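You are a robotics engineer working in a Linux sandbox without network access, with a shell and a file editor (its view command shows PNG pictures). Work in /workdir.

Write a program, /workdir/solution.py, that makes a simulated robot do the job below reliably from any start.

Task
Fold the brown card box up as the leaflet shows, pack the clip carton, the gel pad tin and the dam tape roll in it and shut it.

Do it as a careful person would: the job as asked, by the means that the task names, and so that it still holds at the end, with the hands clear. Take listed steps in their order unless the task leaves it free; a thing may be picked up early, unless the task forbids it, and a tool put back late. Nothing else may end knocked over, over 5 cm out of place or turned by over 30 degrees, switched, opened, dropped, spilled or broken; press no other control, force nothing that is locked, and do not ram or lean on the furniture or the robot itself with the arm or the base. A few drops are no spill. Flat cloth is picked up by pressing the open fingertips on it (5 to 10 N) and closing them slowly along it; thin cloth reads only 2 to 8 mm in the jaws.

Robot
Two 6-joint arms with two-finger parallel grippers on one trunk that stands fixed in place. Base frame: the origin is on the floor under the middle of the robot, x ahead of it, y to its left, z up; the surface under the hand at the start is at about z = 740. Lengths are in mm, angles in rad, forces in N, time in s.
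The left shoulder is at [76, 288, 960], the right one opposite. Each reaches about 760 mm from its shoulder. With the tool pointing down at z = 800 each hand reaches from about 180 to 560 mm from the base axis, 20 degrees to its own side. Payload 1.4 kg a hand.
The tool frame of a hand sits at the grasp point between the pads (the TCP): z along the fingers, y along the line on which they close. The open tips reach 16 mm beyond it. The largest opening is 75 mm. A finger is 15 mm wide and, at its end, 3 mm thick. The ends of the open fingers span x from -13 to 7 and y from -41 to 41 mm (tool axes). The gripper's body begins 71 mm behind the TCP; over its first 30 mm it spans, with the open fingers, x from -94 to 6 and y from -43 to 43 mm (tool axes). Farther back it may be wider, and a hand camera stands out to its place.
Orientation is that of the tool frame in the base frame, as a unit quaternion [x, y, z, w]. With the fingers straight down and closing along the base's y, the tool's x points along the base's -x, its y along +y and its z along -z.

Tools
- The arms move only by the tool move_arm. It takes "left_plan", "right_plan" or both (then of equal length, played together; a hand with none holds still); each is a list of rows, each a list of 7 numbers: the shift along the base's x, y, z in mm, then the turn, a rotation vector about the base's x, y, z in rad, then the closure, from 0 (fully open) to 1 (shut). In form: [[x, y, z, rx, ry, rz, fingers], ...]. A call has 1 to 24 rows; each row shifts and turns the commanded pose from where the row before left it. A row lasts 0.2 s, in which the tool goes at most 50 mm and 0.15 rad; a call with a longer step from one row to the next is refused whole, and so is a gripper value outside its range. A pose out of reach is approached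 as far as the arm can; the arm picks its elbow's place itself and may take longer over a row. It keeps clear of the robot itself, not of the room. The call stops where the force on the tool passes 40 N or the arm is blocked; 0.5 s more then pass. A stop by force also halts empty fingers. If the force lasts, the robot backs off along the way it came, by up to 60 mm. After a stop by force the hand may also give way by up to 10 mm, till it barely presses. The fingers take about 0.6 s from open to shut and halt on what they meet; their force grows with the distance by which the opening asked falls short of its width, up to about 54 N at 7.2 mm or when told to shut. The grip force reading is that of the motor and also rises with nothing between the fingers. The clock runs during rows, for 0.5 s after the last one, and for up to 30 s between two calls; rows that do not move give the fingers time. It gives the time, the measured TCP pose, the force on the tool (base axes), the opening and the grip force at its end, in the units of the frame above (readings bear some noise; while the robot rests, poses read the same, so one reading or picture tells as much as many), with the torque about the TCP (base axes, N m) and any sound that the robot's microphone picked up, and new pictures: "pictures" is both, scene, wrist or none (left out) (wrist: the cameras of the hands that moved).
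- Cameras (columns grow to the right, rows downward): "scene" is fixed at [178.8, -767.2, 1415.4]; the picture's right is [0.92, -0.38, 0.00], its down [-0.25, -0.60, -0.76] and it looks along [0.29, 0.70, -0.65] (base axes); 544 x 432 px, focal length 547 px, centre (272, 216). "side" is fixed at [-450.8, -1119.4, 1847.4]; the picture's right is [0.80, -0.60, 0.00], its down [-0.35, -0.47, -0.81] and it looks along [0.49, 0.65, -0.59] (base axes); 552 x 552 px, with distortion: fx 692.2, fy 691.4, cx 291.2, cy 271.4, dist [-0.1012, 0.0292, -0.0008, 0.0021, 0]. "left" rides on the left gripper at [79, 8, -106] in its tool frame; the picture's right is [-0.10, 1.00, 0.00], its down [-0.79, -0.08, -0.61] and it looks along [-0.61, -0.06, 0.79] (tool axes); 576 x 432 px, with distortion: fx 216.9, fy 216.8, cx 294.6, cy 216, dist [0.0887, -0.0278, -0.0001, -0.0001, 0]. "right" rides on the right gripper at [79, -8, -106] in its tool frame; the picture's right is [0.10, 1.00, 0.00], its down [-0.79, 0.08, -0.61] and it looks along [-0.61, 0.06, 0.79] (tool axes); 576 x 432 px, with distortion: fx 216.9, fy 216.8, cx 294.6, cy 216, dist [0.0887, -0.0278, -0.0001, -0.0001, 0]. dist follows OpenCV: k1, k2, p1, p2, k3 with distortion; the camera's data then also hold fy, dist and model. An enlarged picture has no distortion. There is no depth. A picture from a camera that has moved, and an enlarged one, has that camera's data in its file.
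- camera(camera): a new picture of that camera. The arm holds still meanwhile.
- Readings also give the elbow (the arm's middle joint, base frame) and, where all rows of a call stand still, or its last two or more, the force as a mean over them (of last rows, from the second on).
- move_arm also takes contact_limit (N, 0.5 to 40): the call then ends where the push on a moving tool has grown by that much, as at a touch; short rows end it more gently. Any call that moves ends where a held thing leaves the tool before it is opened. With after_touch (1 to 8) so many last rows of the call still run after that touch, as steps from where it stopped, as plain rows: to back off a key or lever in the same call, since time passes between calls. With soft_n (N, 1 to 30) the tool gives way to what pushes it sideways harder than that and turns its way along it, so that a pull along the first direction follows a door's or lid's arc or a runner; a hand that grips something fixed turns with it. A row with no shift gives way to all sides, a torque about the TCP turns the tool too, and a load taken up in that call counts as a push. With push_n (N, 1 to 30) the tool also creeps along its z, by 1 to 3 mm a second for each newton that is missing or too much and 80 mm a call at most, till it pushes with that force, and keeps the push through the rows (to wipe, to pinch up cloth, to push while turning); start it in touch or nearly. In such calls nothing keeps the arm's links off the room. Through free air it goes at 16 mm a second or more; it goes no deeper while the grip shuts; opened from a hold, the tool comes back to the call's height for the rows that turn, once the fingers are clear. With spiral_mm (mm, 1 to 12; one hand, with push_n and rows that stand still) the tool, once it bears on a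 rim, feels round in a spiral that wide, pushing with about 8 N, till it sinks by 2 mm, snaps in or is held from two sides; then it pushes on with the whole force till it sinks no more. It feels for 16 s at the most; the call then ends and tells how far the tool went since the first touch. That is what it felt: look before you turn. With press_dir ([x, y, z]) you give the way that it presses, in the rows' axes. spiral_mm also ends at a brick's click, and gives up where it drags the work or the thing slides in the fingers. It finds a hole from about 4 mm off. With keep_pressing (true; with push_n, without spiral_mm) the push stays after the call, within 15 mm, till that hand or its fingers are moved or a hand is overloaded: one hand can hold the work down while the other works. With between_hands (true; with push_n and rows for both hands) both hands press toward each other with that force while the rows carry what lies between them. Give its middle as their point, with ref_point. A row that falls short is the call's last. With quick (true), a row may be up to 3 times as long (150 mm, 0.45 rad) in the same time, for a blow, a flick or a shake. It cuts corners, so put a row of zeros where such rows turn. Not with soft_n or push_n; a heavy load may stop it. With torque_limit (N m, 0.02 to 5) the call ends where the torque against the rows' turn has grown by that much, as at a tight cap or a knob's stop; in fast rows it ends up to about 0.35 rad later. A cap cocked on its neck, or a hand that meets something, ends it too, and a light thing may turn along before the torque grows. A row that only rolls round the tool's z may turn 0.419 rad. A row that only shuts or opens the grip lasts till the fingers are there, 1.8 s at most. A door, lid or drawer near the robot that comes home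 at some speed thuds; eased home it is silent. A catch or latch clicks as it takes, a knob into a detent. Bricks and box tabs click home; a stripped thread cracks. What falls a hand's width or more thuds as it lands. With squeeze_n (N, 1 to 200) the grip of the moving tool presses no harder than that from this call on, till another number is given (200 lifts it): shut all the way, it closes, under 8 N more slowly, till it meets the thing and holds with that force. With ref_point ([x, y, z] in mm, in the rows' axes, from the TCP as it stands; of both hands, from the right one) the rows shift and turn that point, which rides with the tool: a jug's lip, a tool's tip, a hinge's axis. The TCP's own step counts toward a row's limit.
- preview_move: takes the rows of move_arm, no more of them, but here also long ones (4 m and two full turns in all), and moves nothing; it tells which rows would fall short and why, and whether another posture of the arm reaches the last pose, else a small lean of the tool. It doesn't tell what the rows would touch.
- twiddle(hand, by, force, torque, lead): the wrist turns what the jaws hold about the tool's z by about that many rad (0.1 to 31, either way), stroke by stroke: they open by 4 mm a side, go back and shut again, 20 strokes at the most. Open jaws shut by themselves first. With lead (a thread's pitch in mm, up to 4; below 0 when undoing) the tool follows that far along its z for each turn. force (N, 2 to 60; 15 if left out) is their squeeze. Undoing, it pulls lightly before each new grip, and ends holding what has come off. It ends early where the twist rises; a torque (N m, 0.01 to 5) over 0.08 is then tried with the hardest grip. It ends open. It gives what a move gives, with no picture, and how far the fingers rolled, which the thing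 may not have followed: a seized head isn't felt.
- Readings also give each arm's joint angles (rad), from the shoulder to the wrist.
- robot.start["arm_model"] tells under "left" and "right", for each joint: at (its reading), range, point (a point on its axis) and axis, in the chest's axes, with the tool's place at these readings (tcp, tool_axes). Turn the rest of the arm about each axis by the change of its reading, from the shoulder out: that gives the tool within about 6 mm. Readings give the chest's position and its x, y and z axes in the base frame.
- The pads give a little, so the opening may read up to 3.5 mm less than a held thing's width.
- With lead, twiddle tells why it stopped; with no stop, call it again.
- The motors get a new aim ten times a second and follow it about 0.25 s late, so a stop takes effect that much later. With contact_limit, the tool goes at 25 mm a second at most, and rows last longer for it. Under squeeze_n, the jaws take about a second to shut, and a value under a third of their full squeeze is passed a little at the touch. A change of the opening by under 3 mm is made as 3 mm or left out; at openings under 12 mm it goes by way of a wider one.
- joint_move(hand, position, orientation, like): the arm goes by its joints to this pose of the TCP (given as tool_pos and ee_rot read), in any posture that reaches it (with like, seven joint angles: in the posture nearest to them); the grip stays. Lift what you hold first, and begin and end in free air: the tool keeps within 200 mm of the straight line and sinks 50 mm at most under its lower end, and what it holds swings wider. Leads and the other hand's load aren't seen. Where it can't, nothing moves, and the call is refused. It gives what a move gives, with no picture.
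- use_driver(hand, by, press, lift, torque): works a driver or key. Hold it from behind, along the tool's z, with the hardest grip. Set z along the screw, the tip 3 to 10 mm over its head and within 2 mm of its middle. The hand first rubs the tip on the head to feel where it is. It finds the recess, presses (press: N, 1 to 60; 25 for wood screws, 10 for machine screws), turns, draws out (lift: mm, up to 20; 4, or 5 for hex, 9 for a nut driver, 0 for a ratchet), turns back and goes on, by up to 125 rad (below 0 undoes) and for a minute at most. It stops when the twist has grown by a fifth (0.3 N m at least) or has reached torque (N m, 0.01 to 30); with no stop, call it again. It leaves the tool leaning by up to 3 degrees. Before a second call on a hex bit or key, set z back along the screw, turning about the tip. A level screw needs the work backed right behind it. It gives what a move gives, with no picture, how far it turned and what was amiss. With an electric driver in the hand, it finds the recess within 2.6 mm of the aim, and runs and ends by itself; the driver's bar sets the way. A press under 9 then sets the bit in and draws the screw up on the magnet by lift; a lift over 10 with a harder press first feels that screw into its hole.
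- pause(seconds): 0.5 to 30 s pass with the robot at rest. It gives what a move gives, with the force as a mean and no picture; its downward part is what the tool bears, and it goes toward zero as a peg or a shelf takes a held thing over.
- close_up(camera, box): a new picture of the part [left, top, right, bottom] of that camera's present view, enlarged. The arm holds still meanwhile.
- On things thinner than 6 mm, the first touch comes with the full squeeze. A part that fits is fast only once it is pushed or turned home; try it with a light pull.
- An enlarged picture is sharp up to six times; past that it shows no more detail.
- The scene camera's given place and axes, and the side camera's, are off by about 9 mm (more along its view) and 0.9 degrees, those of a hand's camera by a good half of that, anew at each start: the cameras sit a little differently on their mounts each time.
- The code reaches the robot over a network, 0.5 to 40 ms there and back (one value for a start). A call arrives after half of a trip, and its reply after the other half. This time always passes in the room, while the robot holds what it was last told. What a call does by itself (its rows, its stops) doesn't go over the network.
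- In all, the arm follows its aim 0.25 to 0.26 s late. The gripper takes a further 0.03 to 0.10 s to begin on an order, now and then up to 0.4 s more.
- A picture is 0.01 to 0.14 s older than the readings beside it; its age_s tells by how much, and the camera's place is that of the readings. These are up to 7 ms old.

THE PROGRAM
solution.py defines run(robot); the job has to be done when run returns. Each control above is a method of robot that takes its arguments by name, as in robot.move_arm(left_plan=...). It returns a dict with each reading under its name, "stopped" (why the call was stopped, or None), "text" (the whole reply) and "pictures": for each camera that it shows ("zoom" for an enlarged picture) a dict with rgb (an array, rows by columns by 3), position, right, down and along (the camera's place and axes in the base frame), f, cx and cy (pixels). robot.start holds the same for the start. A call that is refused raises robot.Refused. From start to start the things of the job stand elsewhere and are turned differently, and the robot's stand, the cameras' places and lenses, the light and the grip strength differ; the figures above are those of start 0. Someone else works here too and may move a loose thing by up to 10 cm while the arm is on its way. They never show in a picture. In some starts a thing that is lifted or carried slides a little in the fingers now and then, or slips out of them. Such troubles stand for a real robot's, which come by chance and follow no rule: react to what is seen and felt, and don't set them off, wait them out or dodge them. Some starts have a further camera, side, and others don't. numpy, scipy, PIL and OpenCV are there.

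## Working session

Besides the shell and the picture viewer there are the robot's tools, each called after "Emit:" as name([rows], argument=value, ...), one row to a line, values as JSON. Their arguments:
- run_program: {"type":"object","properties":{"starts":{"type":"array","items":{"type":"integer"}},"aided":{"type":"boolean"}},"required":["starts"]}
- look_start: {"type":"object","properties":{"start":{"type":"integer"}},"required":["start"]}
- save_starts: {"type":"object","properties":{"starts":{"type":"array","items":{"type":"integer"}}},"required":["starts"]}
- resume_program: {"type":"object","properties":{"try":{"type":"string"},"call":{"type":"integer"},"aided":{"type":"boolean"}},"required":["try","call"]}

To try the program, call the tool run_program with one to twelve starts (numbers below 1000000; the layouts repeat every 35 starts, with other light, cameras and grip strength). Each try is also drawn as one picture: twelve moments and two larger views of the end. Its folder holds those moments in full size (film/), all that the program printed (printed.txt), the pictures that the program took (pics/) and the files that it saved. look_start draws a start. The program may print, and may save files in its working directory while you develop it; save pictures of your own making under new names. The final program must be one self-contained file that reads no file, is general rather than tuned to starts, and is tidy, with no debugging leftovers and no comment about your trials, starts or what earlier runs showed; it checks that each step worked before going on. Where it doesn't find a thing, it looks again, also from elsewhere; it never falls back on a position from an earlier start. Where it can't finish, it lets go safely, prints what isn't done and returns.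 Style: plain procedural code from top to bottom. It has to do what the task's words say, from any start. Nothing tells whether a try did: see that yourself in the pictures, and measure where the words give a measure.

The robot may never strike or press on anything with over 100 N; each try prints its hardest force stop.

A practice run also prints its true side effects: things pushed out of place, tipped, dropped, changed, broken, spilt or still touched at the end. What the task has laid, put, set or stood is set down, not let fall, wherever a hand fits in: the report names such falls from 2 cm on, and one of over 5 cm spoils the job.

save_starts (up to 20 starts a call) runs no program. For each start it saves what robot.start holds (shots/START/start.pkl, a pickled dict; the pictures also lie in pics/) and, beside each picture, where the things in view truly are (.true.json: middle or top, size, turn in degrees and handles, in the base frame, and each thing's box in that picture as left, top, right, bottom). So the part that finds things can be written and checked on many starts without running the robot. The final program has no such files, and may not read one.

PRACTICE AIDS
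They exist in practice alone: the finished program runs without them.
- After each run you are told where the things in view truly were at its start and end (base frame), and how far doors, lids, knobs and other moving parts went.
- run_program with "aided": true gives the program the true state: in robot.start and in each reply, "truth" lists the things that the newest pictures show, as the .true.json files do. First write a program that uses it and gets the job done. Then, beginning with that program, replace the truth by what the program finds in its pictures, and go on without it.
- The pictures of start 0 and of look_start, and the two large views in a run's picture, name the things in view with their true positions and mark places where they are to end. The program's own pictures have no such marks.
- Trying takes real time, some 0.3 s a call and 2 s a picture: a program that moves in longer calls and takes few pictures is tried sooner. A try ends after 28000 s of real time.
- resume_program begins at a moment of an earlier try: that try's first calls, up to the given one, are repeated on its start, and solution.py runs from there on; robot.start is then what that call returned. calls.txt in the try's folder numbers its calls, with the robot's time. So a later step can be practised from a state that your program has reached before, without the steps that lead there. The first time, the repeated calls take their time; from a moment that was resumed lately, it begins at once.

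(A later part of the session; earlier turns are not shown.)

```bash
cd /workdir && cat p2.py
```

```text
# ---------------------------------------------------------------- the blank

def mirrored(outline):
    return [(-x, y) for x, y in outline[::-1]]


def whole(half):
    return half + mirrored(half)


def blank_panels():
    """Each panel's parent, a point and the axis of its crease, and its outline when flat (x to the right, y to the lid)."""
    panels = {
        'base': (None, None, None, whole([(86.5, -69), (86.5, 69)])),
        'front wall': ('base', (0, -69), (-1, 0), whole([(88, -118), (88, -69)])),
        'wall top': ('front wall', (0, -118), (-1, 0), whole([(84.3, -125), (84.3, -118)])),
        'inner wall': ('wall top', (0, -125), (-1, 0),
                       whole([(31, -172.2), (31, -175.2), (65, -175.2), (65, -172.2), (81, -172.2), (81, -125)])),
        'back wall': ('base', (0, 69), (1, 0), whole([(86.7, 69), (86.7, 118.3)])),
        'lid': ('back wall', (0, 118.3), (1, 0), whole([(82, 118.3), (82, 246.2)])),
        'lid flap': ('lid', (0, 246.2), (1, 0), whole([(77, 246.2), (65.5, 288)]))}
    for s, name, turn in ((1, 'right', list), (-1, 'left', mirrored)):
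        panels[name + ' side'] = ('base', (86.5 * s, 0), (0, -s), turn([(86.5, -66.8), (136, -66.8), (136, 66.8), (86.5, 66.8)]))
        panels[name + ' front ear'] = (name + ' side', (0, -65.6), (-1, 0),
                                       turn([(90, -65.6), (90, -125.5), (124.5, -125.5), (134, -105.5), (134, -65.6)]))
        panels[name + ' back ear'] = (name + ' side', (0, 65.7), (1, 0),
                                      turn([(90, 65.7), (134, 65.7), (134, 102.5), (124.5, 123), (90, 123)]))
        panels[name + ' lid wing'] = ('lid', (82 * s, 0), (0, -s),
                                      turn([(82, 125.5), (89, 127), (99, 133), (108, 144), (117, 159), (123.5, 170.5), (123.5, 225), (82, 240.9)]))
    return panels


def within(outline, x, y):
    outline = np.asarray(outline, float)
    inside = np.zeros(np.shape(x), bool)
    for (x0, y0), (x1, y1) in zip(outline, np.roll(outline, -1, 0)):
        if y0 != y1:
            inside ^= ((y0 > y) != (y1 > y)) & (x < x0 + (y - y0) * (x1 - x0) / (y1 - y0))
    return inside


def edge_points():
    """Points along the panels' edges: panel, place, outward direction, and whether the edge is a crease."""
    slot = [(29.3, -65.2), (29.3, -60.3), (66, -60.3), (66, -65.2)]
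    rows = []
    for i, outline in [*enumerate(p[3] for p in PANELS.values()), (0, slot), (0, mirrored(slot))]:
        outline = np.array(outline, float)
        for a, b in zip(outline, np.roll(outline, -1, 0)):
            count, along = int(np.linalg.norm(b - a) / 4), unit(b - a)
            rows += [[i, *(a + (b - a) * (k + 0.5) / count), along[1], -along[0]] for k in range(count)]
    rows = np.array(rows)
    beyond = (rows[:, 1:3] + 0.4 * rows[:, 3:5]).T
    crease = np.any([within(p[3], *beyond) & (rows[:, 0] != i) for i, p in enumerate(PANELS.values())], 0)
    return rows[:, 0].astype(int), rows[:, 1:3], rows[:, 3:5], crease


PANELS = blank_panels()
INDEX = {name: i for i, name in enumerate(PANELS)}
EDGE_PANEL, EDGE_PLACE, EDGE_OUT, EDGE_CREASE = edge_points()


def flat_box(x, y, yaw):
    return dict(p=vec(x, y, TABLE + 1.5), R=about(UP, yaw), angles=np.zeros(len(PANELS)))


def panel_frames(box):
    """For each panel the turn and the shift that take its flat coordinates to the base frame."""
    turns, shifts = [box['R']], [box['p']]
    for angle, (parent, point, axis, _) in list(zip(box['angles'], PANELS.values()))[1:]:
        R, t = turns[INDEX[parent]], shifts[INDEX[parent]]
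        fold, point = about([*axis, 0], angle), vec(*point, 0)
        turns.append(R @ fold)
        shifts.append(t + R @ (point - fold @ point))
    return np.array(turns), np.array(shifts)


# ---------------------------------------------------------------- cameras

def project(cam, points):
    d = (np.asarray(points, float) - cam['position']) @ cam['axes']
    depth = np.maximum(d[..., 2], 1e-3)
    x, y = np.clip(d[..., 0] / depth, -1.9, 1.9), np.clip(d[..., 1] / depth, -1.9, 1.9)
    k1, k2, p1, p2, k3 = cam['dist']
    r2 = np.minimum(x * x + y * y, cam['r2'])
    scale = 1 + k1 * r2 + k2 * r2 ** 2 + k3 * r2 ** 3
    x, y = x * scale + 2 * p1 * x * y + p2 * (r2 + 2 * x * x), y * scale + p1 * (r2 + 2 * y * y) + 2 * p2 * x * y
    return np.stack([x, y], -1) * cam['focal'] + cam['centre']


def camera_of(picture):
    axes = Rotation.from_matrix(np.column_stack([picture['right'], picture['down'], picture['along']])).as_matrix()
    height, width = picture['rgb'].shape[:2]
    return dict(rgb=picture['rgb'], position=np.array(picture['position'], float), axes=axes, size=vec(width, height),
                focal=vec(picture['f'], picture.get('fy') or picture['f']), centre=vec(picture['cx'], picture['cy']),
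                dist=np.zeros(5) if picture.get('dist') is None else picture['dist'],
                r2=1.1 * (width ** 2 + height ** 2) / (2 * picture['f']) ** 2)


def nudged(cam, change):
    return dict(cam, position=cam['position'] + change[:3], axes=rot(change[3:6]) @ cam['axes'])


def hand_view(hand, picture):
    """A hand camera's picture with the camera in the tool's axes, and the joints' readings."""
    cam, (p, R) = camera_of(picture), read_pose(hand)
    return dict(cam, position=R.T @ (cam['position'] - p), axes=R.T @ cam['axes'], hand=hand, joints=read_joints(hand))


def in_base(view, cal=None):
    """The camera of a hand's view, placed in the base frame by the calibration."""
    cal = S['cal'][view['hand']] if cal is None else cal
    cam, (p, R) = nudged(view, cal[11:]), true_pose(view['hand'], view['joints'], cal)
    return dict(cam, position=p + R @ cam['position'], axes=R @ cam['axes'])


def pick(image, pixels, order=1):
    return map_coordinates(image, [pixels[..., 1] - 0.5, pixels[..., 0] - 0.5], order=order, mode='nearest')


def in_picture(cam, pixels, border=4):
    return ((pixels > border) & (pixels < cam['size'] - border)).all(-1)


def brownness(rgb):
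    """Red over blue: high on card, low on the table and the robot, whatever the shade."""
    rgb = cv2.GaussianBlur(rgb.astype(np.float32), (0, 0), 0.8) + 12
    return np.log(rgb[..., 0] / rgb[..., 2])


def card_mask(rgb):
    """+1 on card, -1 on bright things of other colours, 0 on dark ones."""
    brown, bright = brownness(rgb), cv2.blur(rgb.max(2), (3, 3)) > 70
    level = cv2.threshold(np.uint8(np.clip(brown[bright], -0.2, 0.8) * 200 + 40), 0, 255, cv2.THRESH_OTSU)[0] / 200 - 0.2
    return np.where(brown > level, 1, -1).astype(np.float32) * bright


def top_view(cam, image, z, step):
    """An image of the camera laid onto the plane at height z, rows along x and columns along y."""
    x, y = np.meshgrid(np.arange(0, 950, step), np.arange(-700, 700, step), indexing='ij')
    pixels = project(cam, np.stack([x, y, np.full(x.shape, z)], -1))
    uv = np.float32(pixels - 0.5)
    return cv2.remap(image, uv[..., 0], uv[..., 1], cv2.INTER_LINEAR), in_picture(cam, pixels, 1)


def find_blank(cam):
    """The flat blank's place and turn, by its outline anywhere on the table, and how well that matches (up to 1)."""
    step, half = 4, 80
    image, seen = top_view(cam, card_mask(cam['rgb']), TABLE + 3, step)
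    image = np.pad(image * seen, half)
    best = (-1,)
    for yaw in range(-180, 180, 3):
        shape = np.zeros((2 * half + 1,) * 2, np.uint8)
        for panel in PANELS.values():
            corners = np.array(panel[3]) @ about(UP, yaw)[:2, :2].T / step + half
            cv2.fillPoly(shape, [np.int32(corners[:, ::-1] * 16)], 1, shift=4)
        template = np.float32(2.0 * shape - cv2.dilate(shape, np.ones((11, 11))))
        score = cv2.matchTemplate(image, template, cv2.TM_CCORR) / np.abs(template).sum()
        i, j = np.unravel_index(score.argmax(), score.shape)
        best = max(best, (score[i, j], i * step, j * step - 700, yaw))
    return flat_box(*best[1:]), best[0]


def flat_edges(box):
    """The cut edges on the upper face of the flat blank: points and outward directions."""
    cut = ~EDGE_CREASE
    return (np.c_[EDGE_PLACE[cut], np.full(cut.sum(), 1.5)] @ box['R'].T + box['p'],
            np.c_[EDGE_OUT[cut], np.zeros(cut.sum())] @ box['R'].T)


def align_roughly(cam, box, reach):
    """Turn the camera, by up to `reach` degrees, so that the flat blank's outline has card inside and none outside."""
    points, out = flat_edges(box)
    mask = cv2.GaussianBlur(card_mask(cam['rgb']), (0, 0), 1.5)
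    pairs = np.stack([points - 6 * out, points + 6 * out])[:, ::3]
    best, turn = -1e9, np.zeros(3)
    for span in (reach, reach / 3):
        centre = turn
        for step in np.stack(np.meshgrid(*[np.linspace(-span, span, n) for n in (11, 11, 5)]), -1).reshape(-1, 3):
            pixels = project(nudged(cam, np.r_[0, 0, 0, cam['axes'] @ np.radians(centre + step)]), pairs)
            values = pick(mask, pixels, 0) * in_picture(cam, pixels).all(0)
            if (values[0] - values[1]).sum() > best:
                best, turn = (values[0] - values[1]).sum(), centre + step
    return nudged(cam, np.r_[0, 0, 0, cam['axes'] @ np.radians(turn)])


def align(cam, box, reaches=(14, 8, 5, 3, 3)):
    """Move the camera so that the flat blank's outline lies on the picture's edges. Gives it and the count of points that fit."""
    points, out = flat_edges(box)
    rgb = cam['rgb'].astype(np.float32)
    card = cv2.GaussianBlur(rgb[..., 0] - rgb[..., 2], (0, 0), 0.7)
    robot = cv2.dilate(cv2.morphologyEx(np.uint8(rgb.max(2) < 70), cv2.MORPH_OPEN, np.ones((5, 5))), np.ones((7, 7)))
    change, fitting = np.zeros(6), 0
    for reach in reaches:
        now = nudged(cam, change)
        pixels = project(now, points)
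        along = project(now, points + np.cross(UP, out)) - pixels
        normal = along[:, ::-1] * [-1, 1] / (np.linalg.norm(along, axis=1)[:, None] + 1e-9)
        offsets = np.arange(-reach - 1, reach + 1.1, 0.5)
        line = pixels[:, None] + normal[:, None] * offsets[:, None]
        profile = pick(card, line)
        drop, offsets = (profile[:, :-4] - profile[:, 4:]) * (1 - pick(robot, line[:, 2:-2], 0)), offsets[2:-2]
        k = np.clip((drop * np.exp(-0.5 * (offsets / reach) ** 2)).argmax(1), 1, len(offsets) - 2)
        a, b, c = (drop[np.arange(len(k)), k + i] for i in (-1, 0, 1))
        found = pixels + normal * (offsets[k] + np.clip(0.25 * (a - c) / np.minimum(a - 2 * b + c, -1e-6), -0.5, 0.5))[:, None]
        ok = in_picture(cam, pixels) & (b > 12) & (a > 0) & (c > 0)
        if ok.sum() < 30:
            return cam, 0
        fit = least_squares(lambda v: np.r_[((project(nudged(cam, v), points[ok]) - found[ok]) * normal[ok]).sum(1), v / ([30] * 3 + [0.1] * 3)],
                            change, loss='cauchy', f_scale=reach / 6, x_scale=[1] * 3 + [0.005] * 3, max_nfev=15)
        change, fitting = fit.x, int((np.abs(fit.fun[:-6]) < 0.7).sum())
    return nudged(cam, change), fitting


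# ---------------------------------------------------------------- calibration

TIP_MARKS = np.array([[5.5, -38.65, 14.5], [5.5, 38.65, 14.5]])  # the open fingers' corners that stand out in their camera
CAL_SPREAD = np.r_[[0.008] * 3, [0.04] * 3, [4] * 3, [0.006] * 2, [6] * 3, [0.006] * 3]  # joints' zeros, arm's foot, camera's mount


def find_tips(view):
    """The pixels of the two open fingers' ends, or None against a dark ground."""
    grey, found = view['rgb'].astype(np.float32).mean(2), []
    for mark in TIP_MARKS:
        pixel = project(view, mark)
        along, corner = unit(pixel - project(view, mark * [0, 1.04, 0] - [0, 0, 10])), np.int32(pixel) - 32
        patch = cv2.resize(grey[corner[1]:corner[1] + 84, corner[0]:corner[0] + 64], None, fx=4, fy=4, interpolation=cv2.INTER_CUBIC)
        dark = np.percentile(patch, 4)
        labels = cv2.connectedComponents(np.uint8(patch < dark + 30))[1]
        if not labels[-1].any():
            return None
        points = np.argwhere(labels == np.bincount(labels[-1][labels[-1] > 0]).argmax())[:, ::-1]
        x, y = points[(points @ along).argmax()]
        if y < 24 or not 20 <= x < patch.shape[1] - 20:
            return None
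        light = np.percentile(patch[y - 24:y + 12, x - 20:x + 20], 65)
        labels = cv2.connectedComponents(np.uint8(patch < (dark + light) / 2 + 3))[1]
        if light < dark + 55 or not labels[y, x]:
            return None
        points = np.argwhere(labels == labels[y, x])[:, ::-1]
        far = points @ along
        end = points[far > far.max() - 12].mean(0)
        found.append((end + along * (far.max() - end @ along) + 0.5) / 4 + corner)
    return np.array(found)


def calibration_errors(values):
    """Misfits of both arms' calibration and the blank's spots to all that the hand cameras have seen."""
    cal, spots = dict(zip(HANDS, values[:34].reshape(2, 17))), values[34:].reshape(-1, 3)
    errors = [cal[h] / CAL_SPREAD for h in HANDS] + [(spots - S['spots']).ravel() / 1000]
    for view, spot, position, axes in S['views']:
        cam, box = in_base(view, cal[view['hand']]), flat_box(*spots[spot])
        errors.append((cam['position'] + 150 * cam['axes'][:, 2] - box['p'] - box['R'] @ (position + 150 * axes[:, 2])) / 0.7)
        errors.append(cv2.Rodrigues(cam['axes'] @ (box['R'] @ axes).T)[0].ravel() / 0.0025)
    for h in HANDS:
        if S['tips'][h]:
            seen = np.median([tips for _, tips in S['tips'][h]], 0)
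            errors.append((project(nudged(S['tips'][h][0][0], cal[h][11:]), TIP_MARKS) - seen).ravel() / 0.3)
    return np.concatenate(errors)


def learn_from(hand, picture, rough):
    """Fit the flat blank in a hand's picture, and improve the calibration and the blank's place by it."""
    view, box = hand_view(hand, picture), S['box']
    tips = find_tips(view) if S['arm'][hand]['grip'] == 0 else None
    if tips is not None:
        S['tips'][hand].append((dict(view, rgb=None), tips))
    cam, fitting = align(align_roughly(in_base(view), box, rough), box)
    if fitting < 110:
        return False
    S['views'].append((dict(view, rgb=None), len(S['spots']) - 1, box['R'].T @ (cam['position'] - box['p']), box['R'].T @ cam['axes']))
    recalibrate()
    return True


def recalibrate():
    values = np.r_[S['cal']['left'], S['cal']['right'], np.ravel(S['spots'])]
    steps = np.r_[CAL_SPREAD, CAL_SPREAD, np.ones(len(values) - 34)] / 100
    slopes = None
    for _ in range(4):
        errors = calibration_errors(values)
        if slopes is None:
            slopes = np.column_stack([calibration_errors(values + step) - errors for step in np.diag(steps)])
            weights = np.ones(len(errors))
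        else:
            weights = (1 + (errors / 3) ** 2) ** -0.5
        values = values - steps * np.linalg.lstsq(slopes * weights[:, None], errors * weights, rcond=None)[0]
    for h, cal in zip(HANDS, values[:34].reshape(2, 17)):
        arm = S['arm'][h]
        q, S['cal'][h] = joints_for(h, arm['p'], arm['R']), cal
        arm['p'], arm['R'] = true_pose(h, q)
    S['spots'] = list(values[34:].reshape(-1, 3))
    S['box'] = flat_box(*S['spots'][-1])


def viewing_poses(hand, count):
    """Poses of the fingertips from which the hand's camera sees much of the blank, with the joints as unlike as can be."""
    s, points = SIDE[hand], flat_edges(S['box'])[0][::4]
    lens, poses = S['lens'][hand], []
    for x, y, z, lean, pitch, roll in np.stack(np.meshgrid([310, 390, 470], [-60, 40, 140, 240], [815, 870], [-10, 20, 45], [-25, 5], [-65, -20, 25, 70]), -1).reshape(-1, 6):
        R = about([-s, 0, 0], lean) @ about([0, 1, 0], pitch) @ about(UP, roll * s) @ DOWN
        p = vec(x, y * s, z) - R @ TIP
        if margin(hand, p, R) > 0.2 and min((p + R @ [100, 0, -120])[0], (p + R @ [-44, 0, -200])[0]) > 220:
            pixels = project(dict(lens, position=p + R @ lens['position'], axes=R @ lens['axes']), points)
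            clear = in_picture(lens, pixels, 10) & (pixels[:, 1] < 190 + 0.6 * np.abs(pixels[:, 0] - 290))
            poses.append((clear.mean(), p + R @ TIP, R, joints_for(hand, p, R)))
    poses = sorted(poses, key=lambda pose: -pose[0])[:max(40, len(poses) // 3)]
    chosen = poses[:1]
    while len(chosen) < count:
        chosen.append(max(poses, key=lambda pose: min(np.linalg.norm(pose[3] - c[3]) for c in chosen)))
    return [pose[1:3] for pose in chosen]


def parked(hand):
    return way([280, 380 * SIDE[hand], 900], DOWN, 0, np.zeros(3), TIP)


def calibrate():
    """Find the blank from afar, then learn from it where the fingers and all cameras truly are."""
    S['lens'] = {h: dict(hand_view(h, S['robot'].start['pictures'][h]), rgb=None) for h in HANDS}
    move({h: parked(h) for h in HANDS}, pictures='scene')
    scene = camera_of(S['reply']['pictures']['scene'])
    S['box'], match = find_blank(scene)
    S['spots'].append(vec(*S['box']['p'][:2], heading(S['box']['R'][:, 0])))
    for h in HANDS:
        good = 0
        for p, R in viewing_poses(h, 10):
            move({h: way(p, R, at=TIP)}, hold=3, pictures='wrist')
            good += learn_from(h, S['reply']['pictures'][h], 10 if good < 2 else 4)
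            if good == 6:
                break
        move({h: parked(h)})
    S['scene'] = dict(align(align_roughly(scene, S['box'], 2.5), S['box'], (6, 4, 3, 2, 2))[0], rgb=None)
```

```bash
cd /workdir && cat p3.py p4.py dev.py x4.py
```

```text
# ---------------------------------------------------------------- room for the hands

BALLS = np.array([[0, 0, 5, 12], [-12, 0, -25, 22], [-30, 0, -52, 33], [-44, 0, -125, 64], [85, 0, -115, 22], [-44, 0, -175, 44]], float)


def balls(p, R):
    """The middles of balls that cover a hand with its TCP at p."""
    return p + BALLS[:, :3] @ R.T


def gap_between(a, b):
    return (np.linalg.norm(a[..., :, None, :] - b[..., None, :, :], axis=-1) - BALLS[:, 3:] - BALLS[:, 3]).min((-1, -2))


def ease(hand, p, R):
    """Above 0 where a pose of the TCP is in reach and clear of the robot's body, 1 where it is well so."""
    return min(margin(hand, p, R) / 0.3, ((balls(p, R)[:, 0] - BALLS[:, 3]).min() - 150) / 40, 1.0)


def tool(bulge=0, out=0, across=0):
    """Tool axes: fingers down, their slanted edges towards the heading `bulge`, the wrist leant along the first and the second axis."""
    return about([0, 1, 0], out) @ about([-1, 0, 0], across) @ about(UP, bulge) @ DOWN


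def closure(opening):
    return 1 - opening / 75


# ---------------------------------------------------------------- sliding the blank

def slide_blank(x, y, yaw):
    """Draw the flat blank towards a place with a fingertip of each hand, as far as one hold allows."""
    box, middle = S['box'], vec(0, 56, 0)
    first, turn = box['p'] + box['R'] @ middle, wrap(yaw - heading(box['R'][:, 0]))
    shift = vec(x, y, TABLE + 1.5) + about(UP, yaw) @ middle - first

    def spot(point, part):
        return first + shift * part + about(UP, turn * part) @ box['R'] @ (point - middle) + 3 * UP

    points = [vec(u, v, 0) for v in (-140, -95, -40, 10, 50, 95, 150, 210) for u in (-60, 0, 60)] + [vec(u, v, 0) for u in (-112, 112) for v in (-40, 40)]
    for share in (1, 0.7, 0.5, 0.3):
        holds = {h: [] for h in HANDS}
        for h in HANDS:
            for point in points:
                path = [spot(point, part) for part in np.linspace(0, share, 4)]
                if min(p[0] for p in path) > S['edge'] + 15:
                    turns = [tool(b * SIDE[h], out, across * SIDE[h]) for b, out, across in ((0, -20, 25), (-50, -10, 20), (-60, 5, 15), (-40, -25, 35))]
                    score, R = max(((min(ease(h, p - R @ TIP, R) for p in path), R) for R in turns), key=lambda pair: pair[0])
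                    holds[h].append((score, point, R, np.array([balls(p - R @ TIP, R) for p in path])))
        pairs = [(min(a[0], b[0], gap_between(a[3], b[3]).min() / 50, np.linalg.norm(a[1] - b[1]) / 200,
                      (a[3][:, 0, 1] - b[3][:, 0, 1]).min() / 60), a, b) for a in holds['left'] for b in holds['right']]
        score, *chosen = max(pairs, key=lambda pair: pair[0], default=(0,))
        if score > 0.5:
            break
    else:
        raise Trouble('the blank lies out of the reach of both hands')
    hold, count = dict(zip(HANDS, chosen)), int(abs(turn) * share / 10) + 1
    move({h: [way(spot(hold[h][1], 0) + 80 * UP, hold[h][2], 1, at=TIP), way(spot(hold[h][1], 0) + 10 * UP)] for h in HANDS})
    move({h: [way(spot(hold[h][1], 0)), way(force=-10 * UP)] for h in HANDS}, speed=40)
    pull = {h: 5 * unit(spot(hold[h][1], share) - spot(hold[h][1], 0.9 * share)) - 10 * UP for h in HANDS}
    move({h: [way(spot(hold[h][1], share * (i + 1) / count), force=pull[h]) for i in range(count)] for h in HANDS}, speed=80)
    for _ in range(3):
        miss = {h: (spot(hold[h][1], share) - place_of(h)) * [1, 1, 0] for h in HANDS}
        print('miss', miss)
        if max(map(np.linalg.norm, miss.values())) < 4:
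            break
        move({h: way(force=S['arm'][h]['force'] + np.clip(0.3 * miss[h], -3, 3)) for h in HANDS})
    a, b = (place_of(h) for h in HANDS)
    R = about(UP, heading(a - b) - heading(hold['left'][1] - hold['right'][1]))
    S['box'] = flat_box(*((a + b - R @ (hold['left'][1] + hold['right'][1])) / 2)[:2], heading(R[:, 0]))
    move({h: [way(force=np.zeros(3)), way(spot(hold[h][1], share) + 90 * UP)] for h in HANDS})


def look_at_blank(hands=HANDS):
    """Measure where the flat blank lies now."""
    S['spots'].append(vec(*S['box']['p'][:2], heading(S['box']['R'][:, 0])))
    for h in hands:
        move({OTHER[h]: parked(OTHER[h])})
        for p, R in viewing_poses(h, 3):
            move({h: way(p, R, 0, at=TIP)}, hold=3, pictures='wrist')
            if learn_from(h, S['reply']['pictures'][h], 8):
                break
        else:
            raise Trouble('the blank is not where it was drawn to')


# ---------------------------------------------------------------- moves about a crease

def work_at(name):
    """Take a panel's crease as the origin of `local`. Gives the hand on that panel's side, then the other."""
    _, point, axis, _ = PANELS[name]
    along = S['box']['R'] @ [*axis, 0]
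    out = np.cross(UP, along)
    along = along * np.sign(along[0])
    S['origin'], S['axes'] = S['box']['p'] + S['box']['R'] @ [*point, 0], np.column_stack([out, along, UP])
    return ('left', 'right') if out[1] > 0 else ('right', 'left')


def local(p=None, R=None, grip=None, force=None, at=None, seconds=0):
    """A way point in the crease's axes: out along the flat panel, along the crease away from the robot, and up."""
    axes = S['axes']
    mirror = vec(1, np.sign(np.linalg.det(axes)), 1)
    return way(None if p is None else S['origin'] + axes @ p, None if R is None else axes @ R * mirror, grip,
               None if force is None else axes @ force, None if at is None else at * mirror, seconds)


def local_place(hand):
    return (place_of(hand, S['arm'][hand]['at']) - S['origin']) @ S['axes']


def polar(radius, degrees, along=0):
    return vec(radius * np.cos(np.radians(degrees)), along, radius * np.sin(np.radians(degrees)))


def pad_corner(R, opening, side):
    """In the tool's axes, the lowest point of the pad's end on the finger that lies towards `side`."""
    return vec(6 * np.clip(-R[2, 0] / 0.1, -1, 1), np.sign(R[:, 1] @ side) * opening / 2, 16)


# ---------------------------------------------------------------- folding

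def pry_up(hand, width, along):
    """Raise a flat panel's edge: one fingertip bears just inside the crease, the other nips the edge and rolls over it."""
    R, opening, inward = tool(90, 4, -18), width + 13, vec(-1, 0, 0)
    move({hand: [local([-7.5, along, 80], R, closure(opening), np.zeros(3), pad_corner(R, opening, inward)), local([-7.5, along, 9])]})
    settle(hand)
    move({hand: [local([-7.5, along, 1.5]), local(force=-20 * UP)]}, speed=30)
    move({hand: local(grip=1)}, hold=6, squeeze_n=12)
    move({hand: local([-7.5, along, 1.5], tool(90, -38, -18), at=pad_corner(R, S['reply'][hand + '_width'], inward))}, turn=0.4, hold=12)
    move({hand: local([-7.5, along, 1.5], tool(90, -22, -18))}, turn=0.4)
    move({hand: local([-7.5, along, 1.5], grip=closure(70), at=pad_corner(R, 70, inward), force=-3 * UP, seconds=0.8)}, squeeze_n=200)
    move({hand: [local(force=np.zeros(3)), local([-7.5, along, 80])]})


def hold_down(hand, place):
    """Press the card onto the table with both fingertips."""
    move({hand: [local(place + 100 * UP, tool(0, -40), closure(20), np.zeros(3), TIP), local(place + 12 * UP)]})
    move({hand: [local(place + 4 * UP), local(force=-18 * UP)]}, speed=40)


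def lift_off(hand):
    move({hand: [way(force=np.zeros(3)), way(place_of(hand) + 100 * UP, at=TIP)]})


def push_over(hand, holder, place, width, along, degrees, seconds):
    """Get a fingertip under a raised panel and bend it so far, while the other hand holds the card down."""
    def pushing(angle, force):
        radius = width * np.interp(angle, [30, 110], [0.77, 0.6])
        return local(polar(radius, angle - 7, along), tool(90, np.interp(angle, [50, 160], [50, 15])), force=polar(force, angle + 90))

    move({hand: [local([width + 20, along, 80], tool(90, 50), 1, np.zeros(3), TIP), local([width + 10, along, 8])]})
    hold_down(holder, place)
    move({hand: [pushing(a, np.interp(a, [20, 60], [0, 3])) for a in np.linspace(17, degrees, 9)]}, speed=40)
    show('pushed', hand); truth(cam=hand)
    insist(hand)
    show('insisted', hand); truth(cam=hand)
    S['robot'].pause(seconds=seconds)
    truth(cam=hand)
    move({hand: [pushing(a, 0) for a in np.linspace(degrees, 0.6 * degrees - 15, 5)] + [local([width + 10, along, 90])]}, speed=60)
    lift_off(holder)


def fold_side(name):
    hand, holder = work_at(name)
    move({holder: parked(holder)})
    pry_up(hand, 49.5, 25)
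    truth('pried', cam=hand)
    push_over(hand, holder, vec(-112, 25, 0), 49.5, 25, 146, 8)


def on_panel(name, angle, point, R):
    """Where a point and axes of the flat blank come to lie when their panel is folded so far."""
    angles = S['box']['angles'].copy()
    angles[INDEX[name]] = angle
    turn, shift = (part[INDEX[name]] for part in panel_frames(dict(S['box'], angles=angles)))
    return shift + turn @ point, turn @ R


def fold_ear(hand, name):
    """Take an ear by its faces from above and turn it well past the right angle."""
    s, end = np.sign(PANELS[name][3][0])
    point, top, options = vec(111 * s, 108 * end, 0), 141, []
    for face in (1, -1):
        for lean in (0, -12, 12, -24, 24):
            for first in (0, 8, 16):
                R = about(UP, lean) @ frame([-s, 0, 0], [0, 0, face])
                poses = [on_panel(name, angle, point, R) for angle in np.linspace(first, top, 10)]
                options.append((min(ease(hand, p + lift * UP - R @ TIP, R) for p, R in poses for lift in (0, 50)) - first / 100 - abs(lean) / 100, poses))
    score, poses = max(options, key=lambda option: option[0])
    print(name, np.argmax([o[0] for o in options]), score)
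    p, R = poses[0]
    move({hand: [way(p + 50 * UP, R, closure(44), np.zeros(3), TIP), way(p)]})
    settle(hand)
    move({hand: way(grip=1)}, hold=4)
    show('gripped', hand); truth('gripped', cam=hand)
    move({hand: [way(*pose) for pose in poses[1:]]}, turn=0.6, hold=3)
    show('in', hand); truth('in', cam=hand)
    S['robot'].pause(seconds=7)
    move({hand: [way(*pose) for pose in poses[-2:4:-1]]}, turn=0.6)
    move({hand: [way(grip=closure(24), seconds=0.6), way(poses[5][0] + 50 * UP)]})
    truth('free', cam=hand)


def shift_box(x, y, yaw):
    """Take the box by a side wall and slide it towards a place, as far as one hold allows."""
    box, middle = S['box'], vec(0, 56, 0)
    first, turn = box['p'] + box['R'] @ middle, wrap(yaw - heading(box['R'][:, 0]))
    shift = vec(x, y, TABLE + 1.5) + about(UP, yaw) @ middle - first

    def pose(point, R, part):
        turned = about(UP, turn * part) @ box['R']
        return first + shift * part + turned @ (point - middle), turned @ R

    holds = [(h, vec(u, v, 26), tool(bulge, 0, lean)) for h in HANDS for u in (-88, 88) for v in (-30, 0, 30) for bulge in (90, -90) for lean in (-20, 0, 20)]
    for share in (1, 0.7, 0.5, 0.3):
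        scores = [min(ease(h, p - R @ TIP, R) for p, R in (pose(point, R, part) for part in np.linspace(0, share, 5))) - abs(point[1]) / 1000
                  for h, point, R in holds]
        if max(scores) > 0.5:
            break
    else:
        raise Trouble('the box is out of reach')
    hand, point, R = holds[np.argmax(scores)]
    print('hold', hand, point, share, max(scores))
    p, start = pose(point, R, 0)
    move({OTHER[hand]: parked(OTHER[hand])})
    move({hand: [way(p - 70 * start[:, 2], start, closure(36), np.zeros(3), TIP), way(p)]})
    move({hand: way(grip=1)}, hold=6, squeeze_n=25)
    move({hand: [way(*pose(point, R, part)) for part in np.linspace(0, share, 7)[1:]]}, speed=100, turn=0.5)
    settle(hand)
    p, end = pose(point, R, share)
    move({hand: [way(grip=closure(30), seconds=0.6), way(p - 70 * end[:, 2])]}, squeeze_n=200)
    S['box'] = dict(box, p=pose(np.zeros(3), R, share)[0], R=about(UP, turn * share) @ box['R'])


def roll_front():
    hand, holder = work_at('inner wall')
    move({holder: parked(holder)})
    pry_up(hand, 47.2, 0)
    work_at('front wall')
    move({hand: [local([130, 0, 80], tool(90, 50), 1, np.zeros(3), TIP), local([114, 0, 6])]})
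    hold_down(holder, vec(-100, 0, 0))
    move({hand: local([94, 0, 6])}, speed=40)
    save('under')
    roll_2()


def roll_2():
    hand, holder = work_at('front wall')

    def fork(wall, roll, reach, most, force):
        tip = polar(49, wall) + polar(7, wall + roll * 0.4) + polar(reach, wall + roll) + polar(3, wall + roll - 90)
        across = polar(32, wall) + polar(1.5, wall - 90) - tip
        R = tool(90, min(np.interp(wall, [10, 40], [50, 58]), np.degrees(np.arctan2(-across[2], across[0])) % 270))
        opening = min(most, np.linalg.norm(across))
        return local(tip, R, closure(opening), vec(force[0], 0, force[1]), vec(0, -np.sign(R[0, 1]) * opening / 2, 16))

    for state in ((10, 25, 35, 0, (-1, 1)), (22, 34, 33, 14, (-1, 1)), (42, 42, 32, 34, (-1, 0)), (64, 50, 32, 50, (-1, -1)), (78, 70, 32, 52, (-1, -2)),
                  (80, 96, 32, 52, (-1, -3)), (81, 120, 32, 52, (-1, -4)), (83, 140, 30, 52, (-1, -4))):
        move({hand: fork(*state)}, speed=40)
        if state[0] > 70: insist(hand, 10, 2.5, 1)
        show(state[:2], hand); print(S['arm'][hand]['force'] @ S['axes']); truth(cam=hand)
    save('rolled')
    move({hand: local([-3.5, 0, 22], tool(90), at=TIP, grip=closure(18), force=-2 * UP)}, speed=30); show('down', hand); truth(cam=hand)
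    move({hand: local(grip=1, force=np.zeros(3))}, hold=8); show('pinch', hand); truth(cam=hand)
    move({hand: [local(grip=closure(30), force=np.zeros(3), seconds=0.8), local([0, 0, 110])]}); truth('free', cam=hand)
    lift_off(holder)

# ================= development aids
import pickle, os, time, inspect
np.set_printoptions(precision=1, suppress=True, linewidth=200)
DEV = dict(calls=0, truth={}, log=[])
class Spy:
    def __init__(s, robot): s.r = robot; s.start = robot.start; s.Refused = robot.Refused; note(robot.start)
    def __getattr__(s, name):
        def call(**kw):
            r = getattr(s.r, name)(**kw); DEV['calls'] += 1; note(r)
            if r.get('stopped') or 'short by' in r['text']: print('   STOP', DEV['calls'], r['stopped'], [l[:200] for l in r['text'].split('\n') if 'short by' in l])
            for l in r['text'].split('\n'):
                if 'sound' in l or 'click' in l: print('   SOUND', DEV['calls'], l[:200])
            return r
        return call
def note(r):
    for t in r.get('truth', []) or []: DEV['truth'][t['name'].replace('brown card box', '').strip() or 'base'] = dict(t, call=DEV['calls'])
def save(name):
    pickle.dump(({k: v for k, v in S.items() if k != 'robot'}, DEV), open(f'ck_{name}.pkl', 'wb')); print('CHECKPOINT', name, 'call', DEV['calls'], 't', S['reply']['clock'])
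def load(robot, path):
    s, d = pickle.load(open(path, 'rb')); S.clear(); S.update(s); DEV.update(d); S['robot'] = Spy(robot)
def truth(tag='', cam='scene'):
    if cam: S['robot'].camera(camera=cam)
    T = DEV['truth']; seen = {} if tag else DEV.setdefault('seen', {}); b = T['base']; short = lambda n: ''.join(w[0] for w in n.split()) if n != 'lid' else n
    print('  T', tag, b['centre'], b['yaw'], b['tilt'], ' '.join(f"{short(k)}={t['now']}{'' if t['call']==DEV['calls'] else '?'}" for k, t in sorted(T.items()) if 'now' in t and abs(t['now']) > .9 and abs(t['now'] - seen.get(k, 0)) > (0 if tag else .7)))
    seen.update({k: t['now'] for k, t in T.items() if 'now' in t and (tag or abs(t['now'] - seen.get(k, 0)) > .7)})
def true_box():
    T = DEV['truth']; P = [(0, 0)]; Q = [T['base']['centre'][:2]]
    for n in ('left side', 'right side', 'front wall', 'back wall'):
        if n in T and T[n]['call'] == T['base']['call']: P.append(PANELS[n][1]); Q.append(T[n]['pivot'][:2])
    P = np.array(P, float); Q = np.array(Q, float)
    x = least_squares(lambda v: np.r_[((P @ about(UP, v[2])[:2, :2].T) + v[:2] - Q).ravel(), v[2] - T['base']['yaw']], [*Q[0], T['base']['yaw']]).x
    b = flat_box(*x)
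    for n, i in INDEX.items():
        if n in T and 'now' in T[n]: b['angles'][i] = T[n]['now']
    return b
def zoom(P, rad, name='scene'):
    c = S['scene'] if name == 'scene' else camera_of(DEV['side'])
    u, v = project(c, P); k = rad * c['focal'][0] / ((np.asarray(P) - c['position']) @ c['axes'][:, 2]); W, H = c['size']
    k = min(k, H / 2 - 1); a = k * W / H; u = np.clip(u, a, W - a); v = np.clip(v, k, H - k)
    return S['robot'].close_up(camera=name, box=[int(max(0, u - a)), int(max(0, v - k)), int(min(W, u + a)), int(min(H, v + k))])['pictures']['zoom']
_move = move
def move(ways, **kw):
    ok = _move(ways, **kw)
    DEV['log'].append({h: (dict(S['arm'][h]), read_joints(h), S['cal'][h].copy(), kw.get('hold', 2)) for h in ways})
    return ok
def show(tag, *hs):
    r = S['reply']; A = S['axes']
    print('  ', tag, *[f"| {h[0]} at {local_place(h)} err {(place_of(h, S['arm'][h]['at']) - S['arm'][h]['p'] - S['arm'][h]['R'] @ S['arm'][h]['at']) @ A} F {np.array(r[h + '_ft_force']) @ A} w {r[h + '_width']}" for h in hs], 'gap', hgap())
def W(*v): b=S['box']; return b['p']+b['R']@(vec(*v)-[0,0,1.5])
def V(*v): return S['box']['R']@vec(*v)
def start(robot):
    begin(Spy(robot)); DEV['side']=robot.start['pictures'].get('side'); calibrate(); save('cal'); print(S['spots'])
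def hzoom(h,P,rad):
    c=in_base(dict(S['lens'][h],joints=read_joints(h)))
    u,v=project(c,P); k=rad*c['focal'][0]/((np.asarray(P)-c['position'])@c['axes'][:,2]); Wd,H=c['size']
    k=min(k,H/2-1); a=k*Wd/H; u=np.clip(u,a,Wd-a); v=np.clip(v,k,H-k)
    return S['robot'].close_up(camera=h,box=[int(max(0,u-a)),int(max(0,v-k)),int(min(Wd,u+a)),int(min(H,v+k))])['pictures']['zoom']
def ang(*names): return [DEV['truth'][n]['now'] if DEV['truth'][n]['call']==DEV['calls'] else None for n in names]
def hands(): return ('right','left') if S['mirror']>0 else ('left','right')
def tboxrel():
    b=true_box(); return np.round(S['box']['R'].T@(b['p']+DEV.get('off',0)-S['box']['p']),1)[:2], round(wrap(heading(b['R'][:,0])-heading(S['box']['R'][:,0])),1)
def hgap(): return round(float(gap_between(*[balls(*true_pose(h)) for h in HANDS])))
def look(*a, **k):
    S['robot'].camera(camera='scene'); b = true_box(); b['p'] = b['p'] + DEV.get('off', vec(2, 0, 0)); S['box'] = b
def run(robot):
    load(robot,'/workdir/runs/042_start12/ck_under.pkl')
    roll_2()
    move({h:parked(h) for h in HANDS}); look()
    truth('front'); save('front')
```

```bash
cd /workdir && ls runs | tail -12 && cat dry.py mk.sh sheet.py && ls start0/pics && cat runs/044_start12/printed.txt | tail -40
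```

```text
033_start15
034_start12
035_start12
036_start12
037_start12
038_start12
039_start12
040_start12
041_start12
042_start12
043_start12
044_start12
import sys,runpy,pickle,numpy as np,os,io,contextlib
from scipy.spatial.transform import Rotation as Rot
os.chdir('/tmp'); G={}; exec(open('/workdir/solution.py').read(),G); S=G['S']
class Fake:
    Refused=Exception; start={}
    def reply(s,grips={}):
        r=dict(S['reply'],stopped=None,text='',truth=[])
        return r
    def move_arm(s,**kw): return s.reply()
    def __getattr__(s,n): return lambda **kw: s.reply()
om=G['_move']; worst=[]
def mv(ways,**kw):
    w={h:x if isinstance(x,list) else [x] for h,x in ways.items()}
    path=G['sample'](w,kw.get('speed',200),kw.get('turn',.65)); info=[]
    for h in path:
        m=min(G['margin'](h,s['p'],s['R']) for s in path[h]); e=min((G['balls'](s['p'],s['R'])[:,0]-G['BALLS'][:,3]).min() for s in path[h]); info.append(f'{h[0]} m={m:.2f} x={e:.0f}')
    n=len(next(iter(path.values()))); pose=lambda h,i:(path[h][i] if h in path else S['arm'][h])
    g=min(G['gap_between'](*[G['balls'](pose(h,i)['p'],pose(h,i)['R']) for h in G['HANDS']]) for i in range(n))
    ln=sys._getframe(2).f_lineno; bad=any(float(i.split()[1][2:])<.1 or float(i.split()[2][2:])<150 for i in info) or g<10
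    if bad or '-v' in sys.argv: sys.stderr.write(f"{'!!' if bad else '  '} line {ln} {info} gap={g:.0f} {[np.round(path[h][-1]['p']) for h in path]}\n")
    try: ok=om(ways,**kw)
    except G['Trouble'] as e:
        sys.stderr.write(f'   {e}\n')
        for h in path: S['arm'][h].update(path[h][-1])
        return True
    r=S['reply']=dict(S['reply'])
    for h in path:
        a=S['arm'][h]; q=G['joints_for'](h,a['p'],a['R']); p,R=G['forward'](h,q)[:2]
        r[h+'_tool_pos']=p; r[h+'_ee_rot']=Rot.from_matrix(R).as_quat(); r[h+'_width']=75*(1-a['grip']) if 'squeeze_n' not in kw or kw['squeeze_n']>100 else r[h+'_width']
    return True
G['_move']=mv
for n in ("show","insist","truth",'hzoom','zoom','save','settle','observe','look'): G[n]=lambda *a,**k:None
G['ang']=lambda *a:[0]*len(a)
with contextlib.redirect_stdout(sys.stdout if "-p" in sys.argv else io.StringIO()): G['run'](Fake())
print('dry ok')
#!/bin/bash
cat "$@" > /workdir/solution.py
import sys,glob,cv2,numpy as np,os
def last():
    return sorted(glob.glob('/workdir/runs/*'),key=os.path.getmtime)[-1]
a=sys.argv[1:]
d=last() if not a or a[0]=='-' else glob.glob(f'/workdir/runs/{a[0]}_*')[0]
fs=[f for f in sorted(glob.glob(d+'/pics/*.png')) if not os.path.basename(f).startswith('000')]
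sel=a[1] if len(a)>1 else ':'
fs=eval('fs['+sel+']') if ':' in sel else [fs[int(i)] for i in sel.split(',')]
cols=int(a[2]) if len(a)>2 else 3; sc=float(a[3]) if len(a)>3 else 1
ims=[]
for f in fs:
    im=cv2.imread(f); im=cv2.resize(im,(int(544*sc),int(432*sc)),interpolation=cv2.INTER_AREA); im=(255*(im/255.)**0.8).astype(np.uint8)
    cv2.putText(im,os.path.basename(f)[:-4],(3,14),0,.5,(0,0,255),1); ims.append(im)
while len(ims)%cols: ims.append(np.zeros_like(ims[0]))
cv2.imwrite('/workdir/pics/s.png',np.vstack([np.hstack(ims[i:i+cols]) for i in range(0,len(ims),cols)]))
print(d,len(fs))
000_left.json
000_left.png
000_right.json
000_right.png
000_scene.json
000_scene.png
000_side.json
000_side.png
   (10, 25) | r at [86.3 -3.4 27.6] err [ 1.1 -3.4 -0.9] F [ 3.7  4.6 -3.9] w 0.0 gap 175
[-1. -0.  1.]
  T  [362.0, 5.0, 741.0] 0.0 0 fw=8.0 iw=24.8 lbe=81.7 lfe=83.1 ls=81.8 rbe=78.6 rfe=83.2 rs=82.6 wt=5.4
   (22, 34) | r at [76.1 -3.4 43.1] err [ 4.  -3.4 -5. ] F [ 4.   3.4 -3.9] w 13.8 gap 168
[-1. -0.  1.]
  T  [362.0, 5.0, 741.0] 0.0 0 fw=15.3 iw=30.2 wt=8.6
   (42, 42) | r at [50.  -1.8 66.1] err [ 3.7 -1.8 -4.2] F [ 3.7  3.  -2.8] w 33.8 gap 146
[-1. -0.  0.]
  T  [362.0, 5.0, 741.0] 0.0 0 fw=37.1 iw=33.3 wt=10.7
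   (64, 50) | r at [13.7 -2.6 77.6] err [ 1.8 -2.6 -3.8] F [ 3.7  5.2 -2.8] w 50.0 gap 114
[-1. -0. -1.]
  T  [362.0, 5.0, 741.0] 0.0 0 fw=68.6 iw=27.9 lfe=85.0 rfe=85.2 rs=81.7 wt=7.9
   (78, 70) | r at [-15.2  -3.2  73.2] err [ 2.1 -3.2 -1. ] F [ 3.9 -1.7  4.5] w 50.0 gap 86
[-1.6  1.  -1.8]
  T  [362.0, 5.0, 741.0] 0.0 0 fw=90.7 lfe=91.4 ls=80.8 rfe=91.5
   (80, 96) | r at [-25.   -2.1  63.5] err [ 1.6 -2.1  3.9] F [ 3.4 -1.7  3.3] w 44.3 gap 78
[-1.5  0.6 -4.3]
  T  [362.0, 5.0, 741.0] 0.0 0 fw=93.7 iw=37.2 lfe=113.9 rfe=115.6 rs=80.5 wt=23.6
   (81, 120) | r at [-29.   -2.2  53.5] err [-1.3 -2.2  8.4] F [ 4.5 -5.5 11. ] w 36.7 gap 71
[-0.6  0.7 -6.7]
  T  [362.0, 5.0, 741.0] 0.0 0 iw=38.5 lfe=111.7 rfe=113.3 wt=45.0
   (83, 140) | r at [-28.7  -1.6  51.5] err [-5.4 -1.6 16.5] F [ 3.4 -3.4 18.3] w 28.1 gap 49
[ 0.8  0.5 -9.2]
  T  [362.0, 5.0, 741.0] 0.0 0 fw=92.9 iw=39.9 ls=82.2 rs=82.2 wt=48.1
CHECKPOINT rolled call 183 t 419.4
   down | r at [-13.1  -1.2  50.2] err [-9.6 -1.2 28.2] F [ 4.  -3.4 13.6] w 18.1 gap 39
  T  [362.0, 5.0, 741.0] 0.0 0 iw=40.9 ls=83.3 rs=83.3 wt=50.1
   pinch | r at [-9.7 -0.7 51.6] err [-6.2 -0.7 29.6] F [ 4.2 -4.1 13.4] w 0.0 gap 39
  T  [362.0, 5.0, 741.0] 0.0 0 fw=91.5 iw=28.7 lfe=101.6 rfe=101.6 wt=56.1
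  T free [362.0, 5.0, 741.0] 0.0 0 fw=53.0 iw=20.9 lbe=81.6 lfe=83.3 ls=82.8 rbe=78.6 rfe=83.3 rs=82.6 wt=29.9
  T front [362.0, 5.0, 741.0] 0.0 0 fw=52.9 iw=20.9 lbe=81.6 lfe=83.3 ls=82.8? rbe=78.6 rfe=83.3? rs=82.6? wt=29.9
CHECKPOINT front call 193 t 432.1
```

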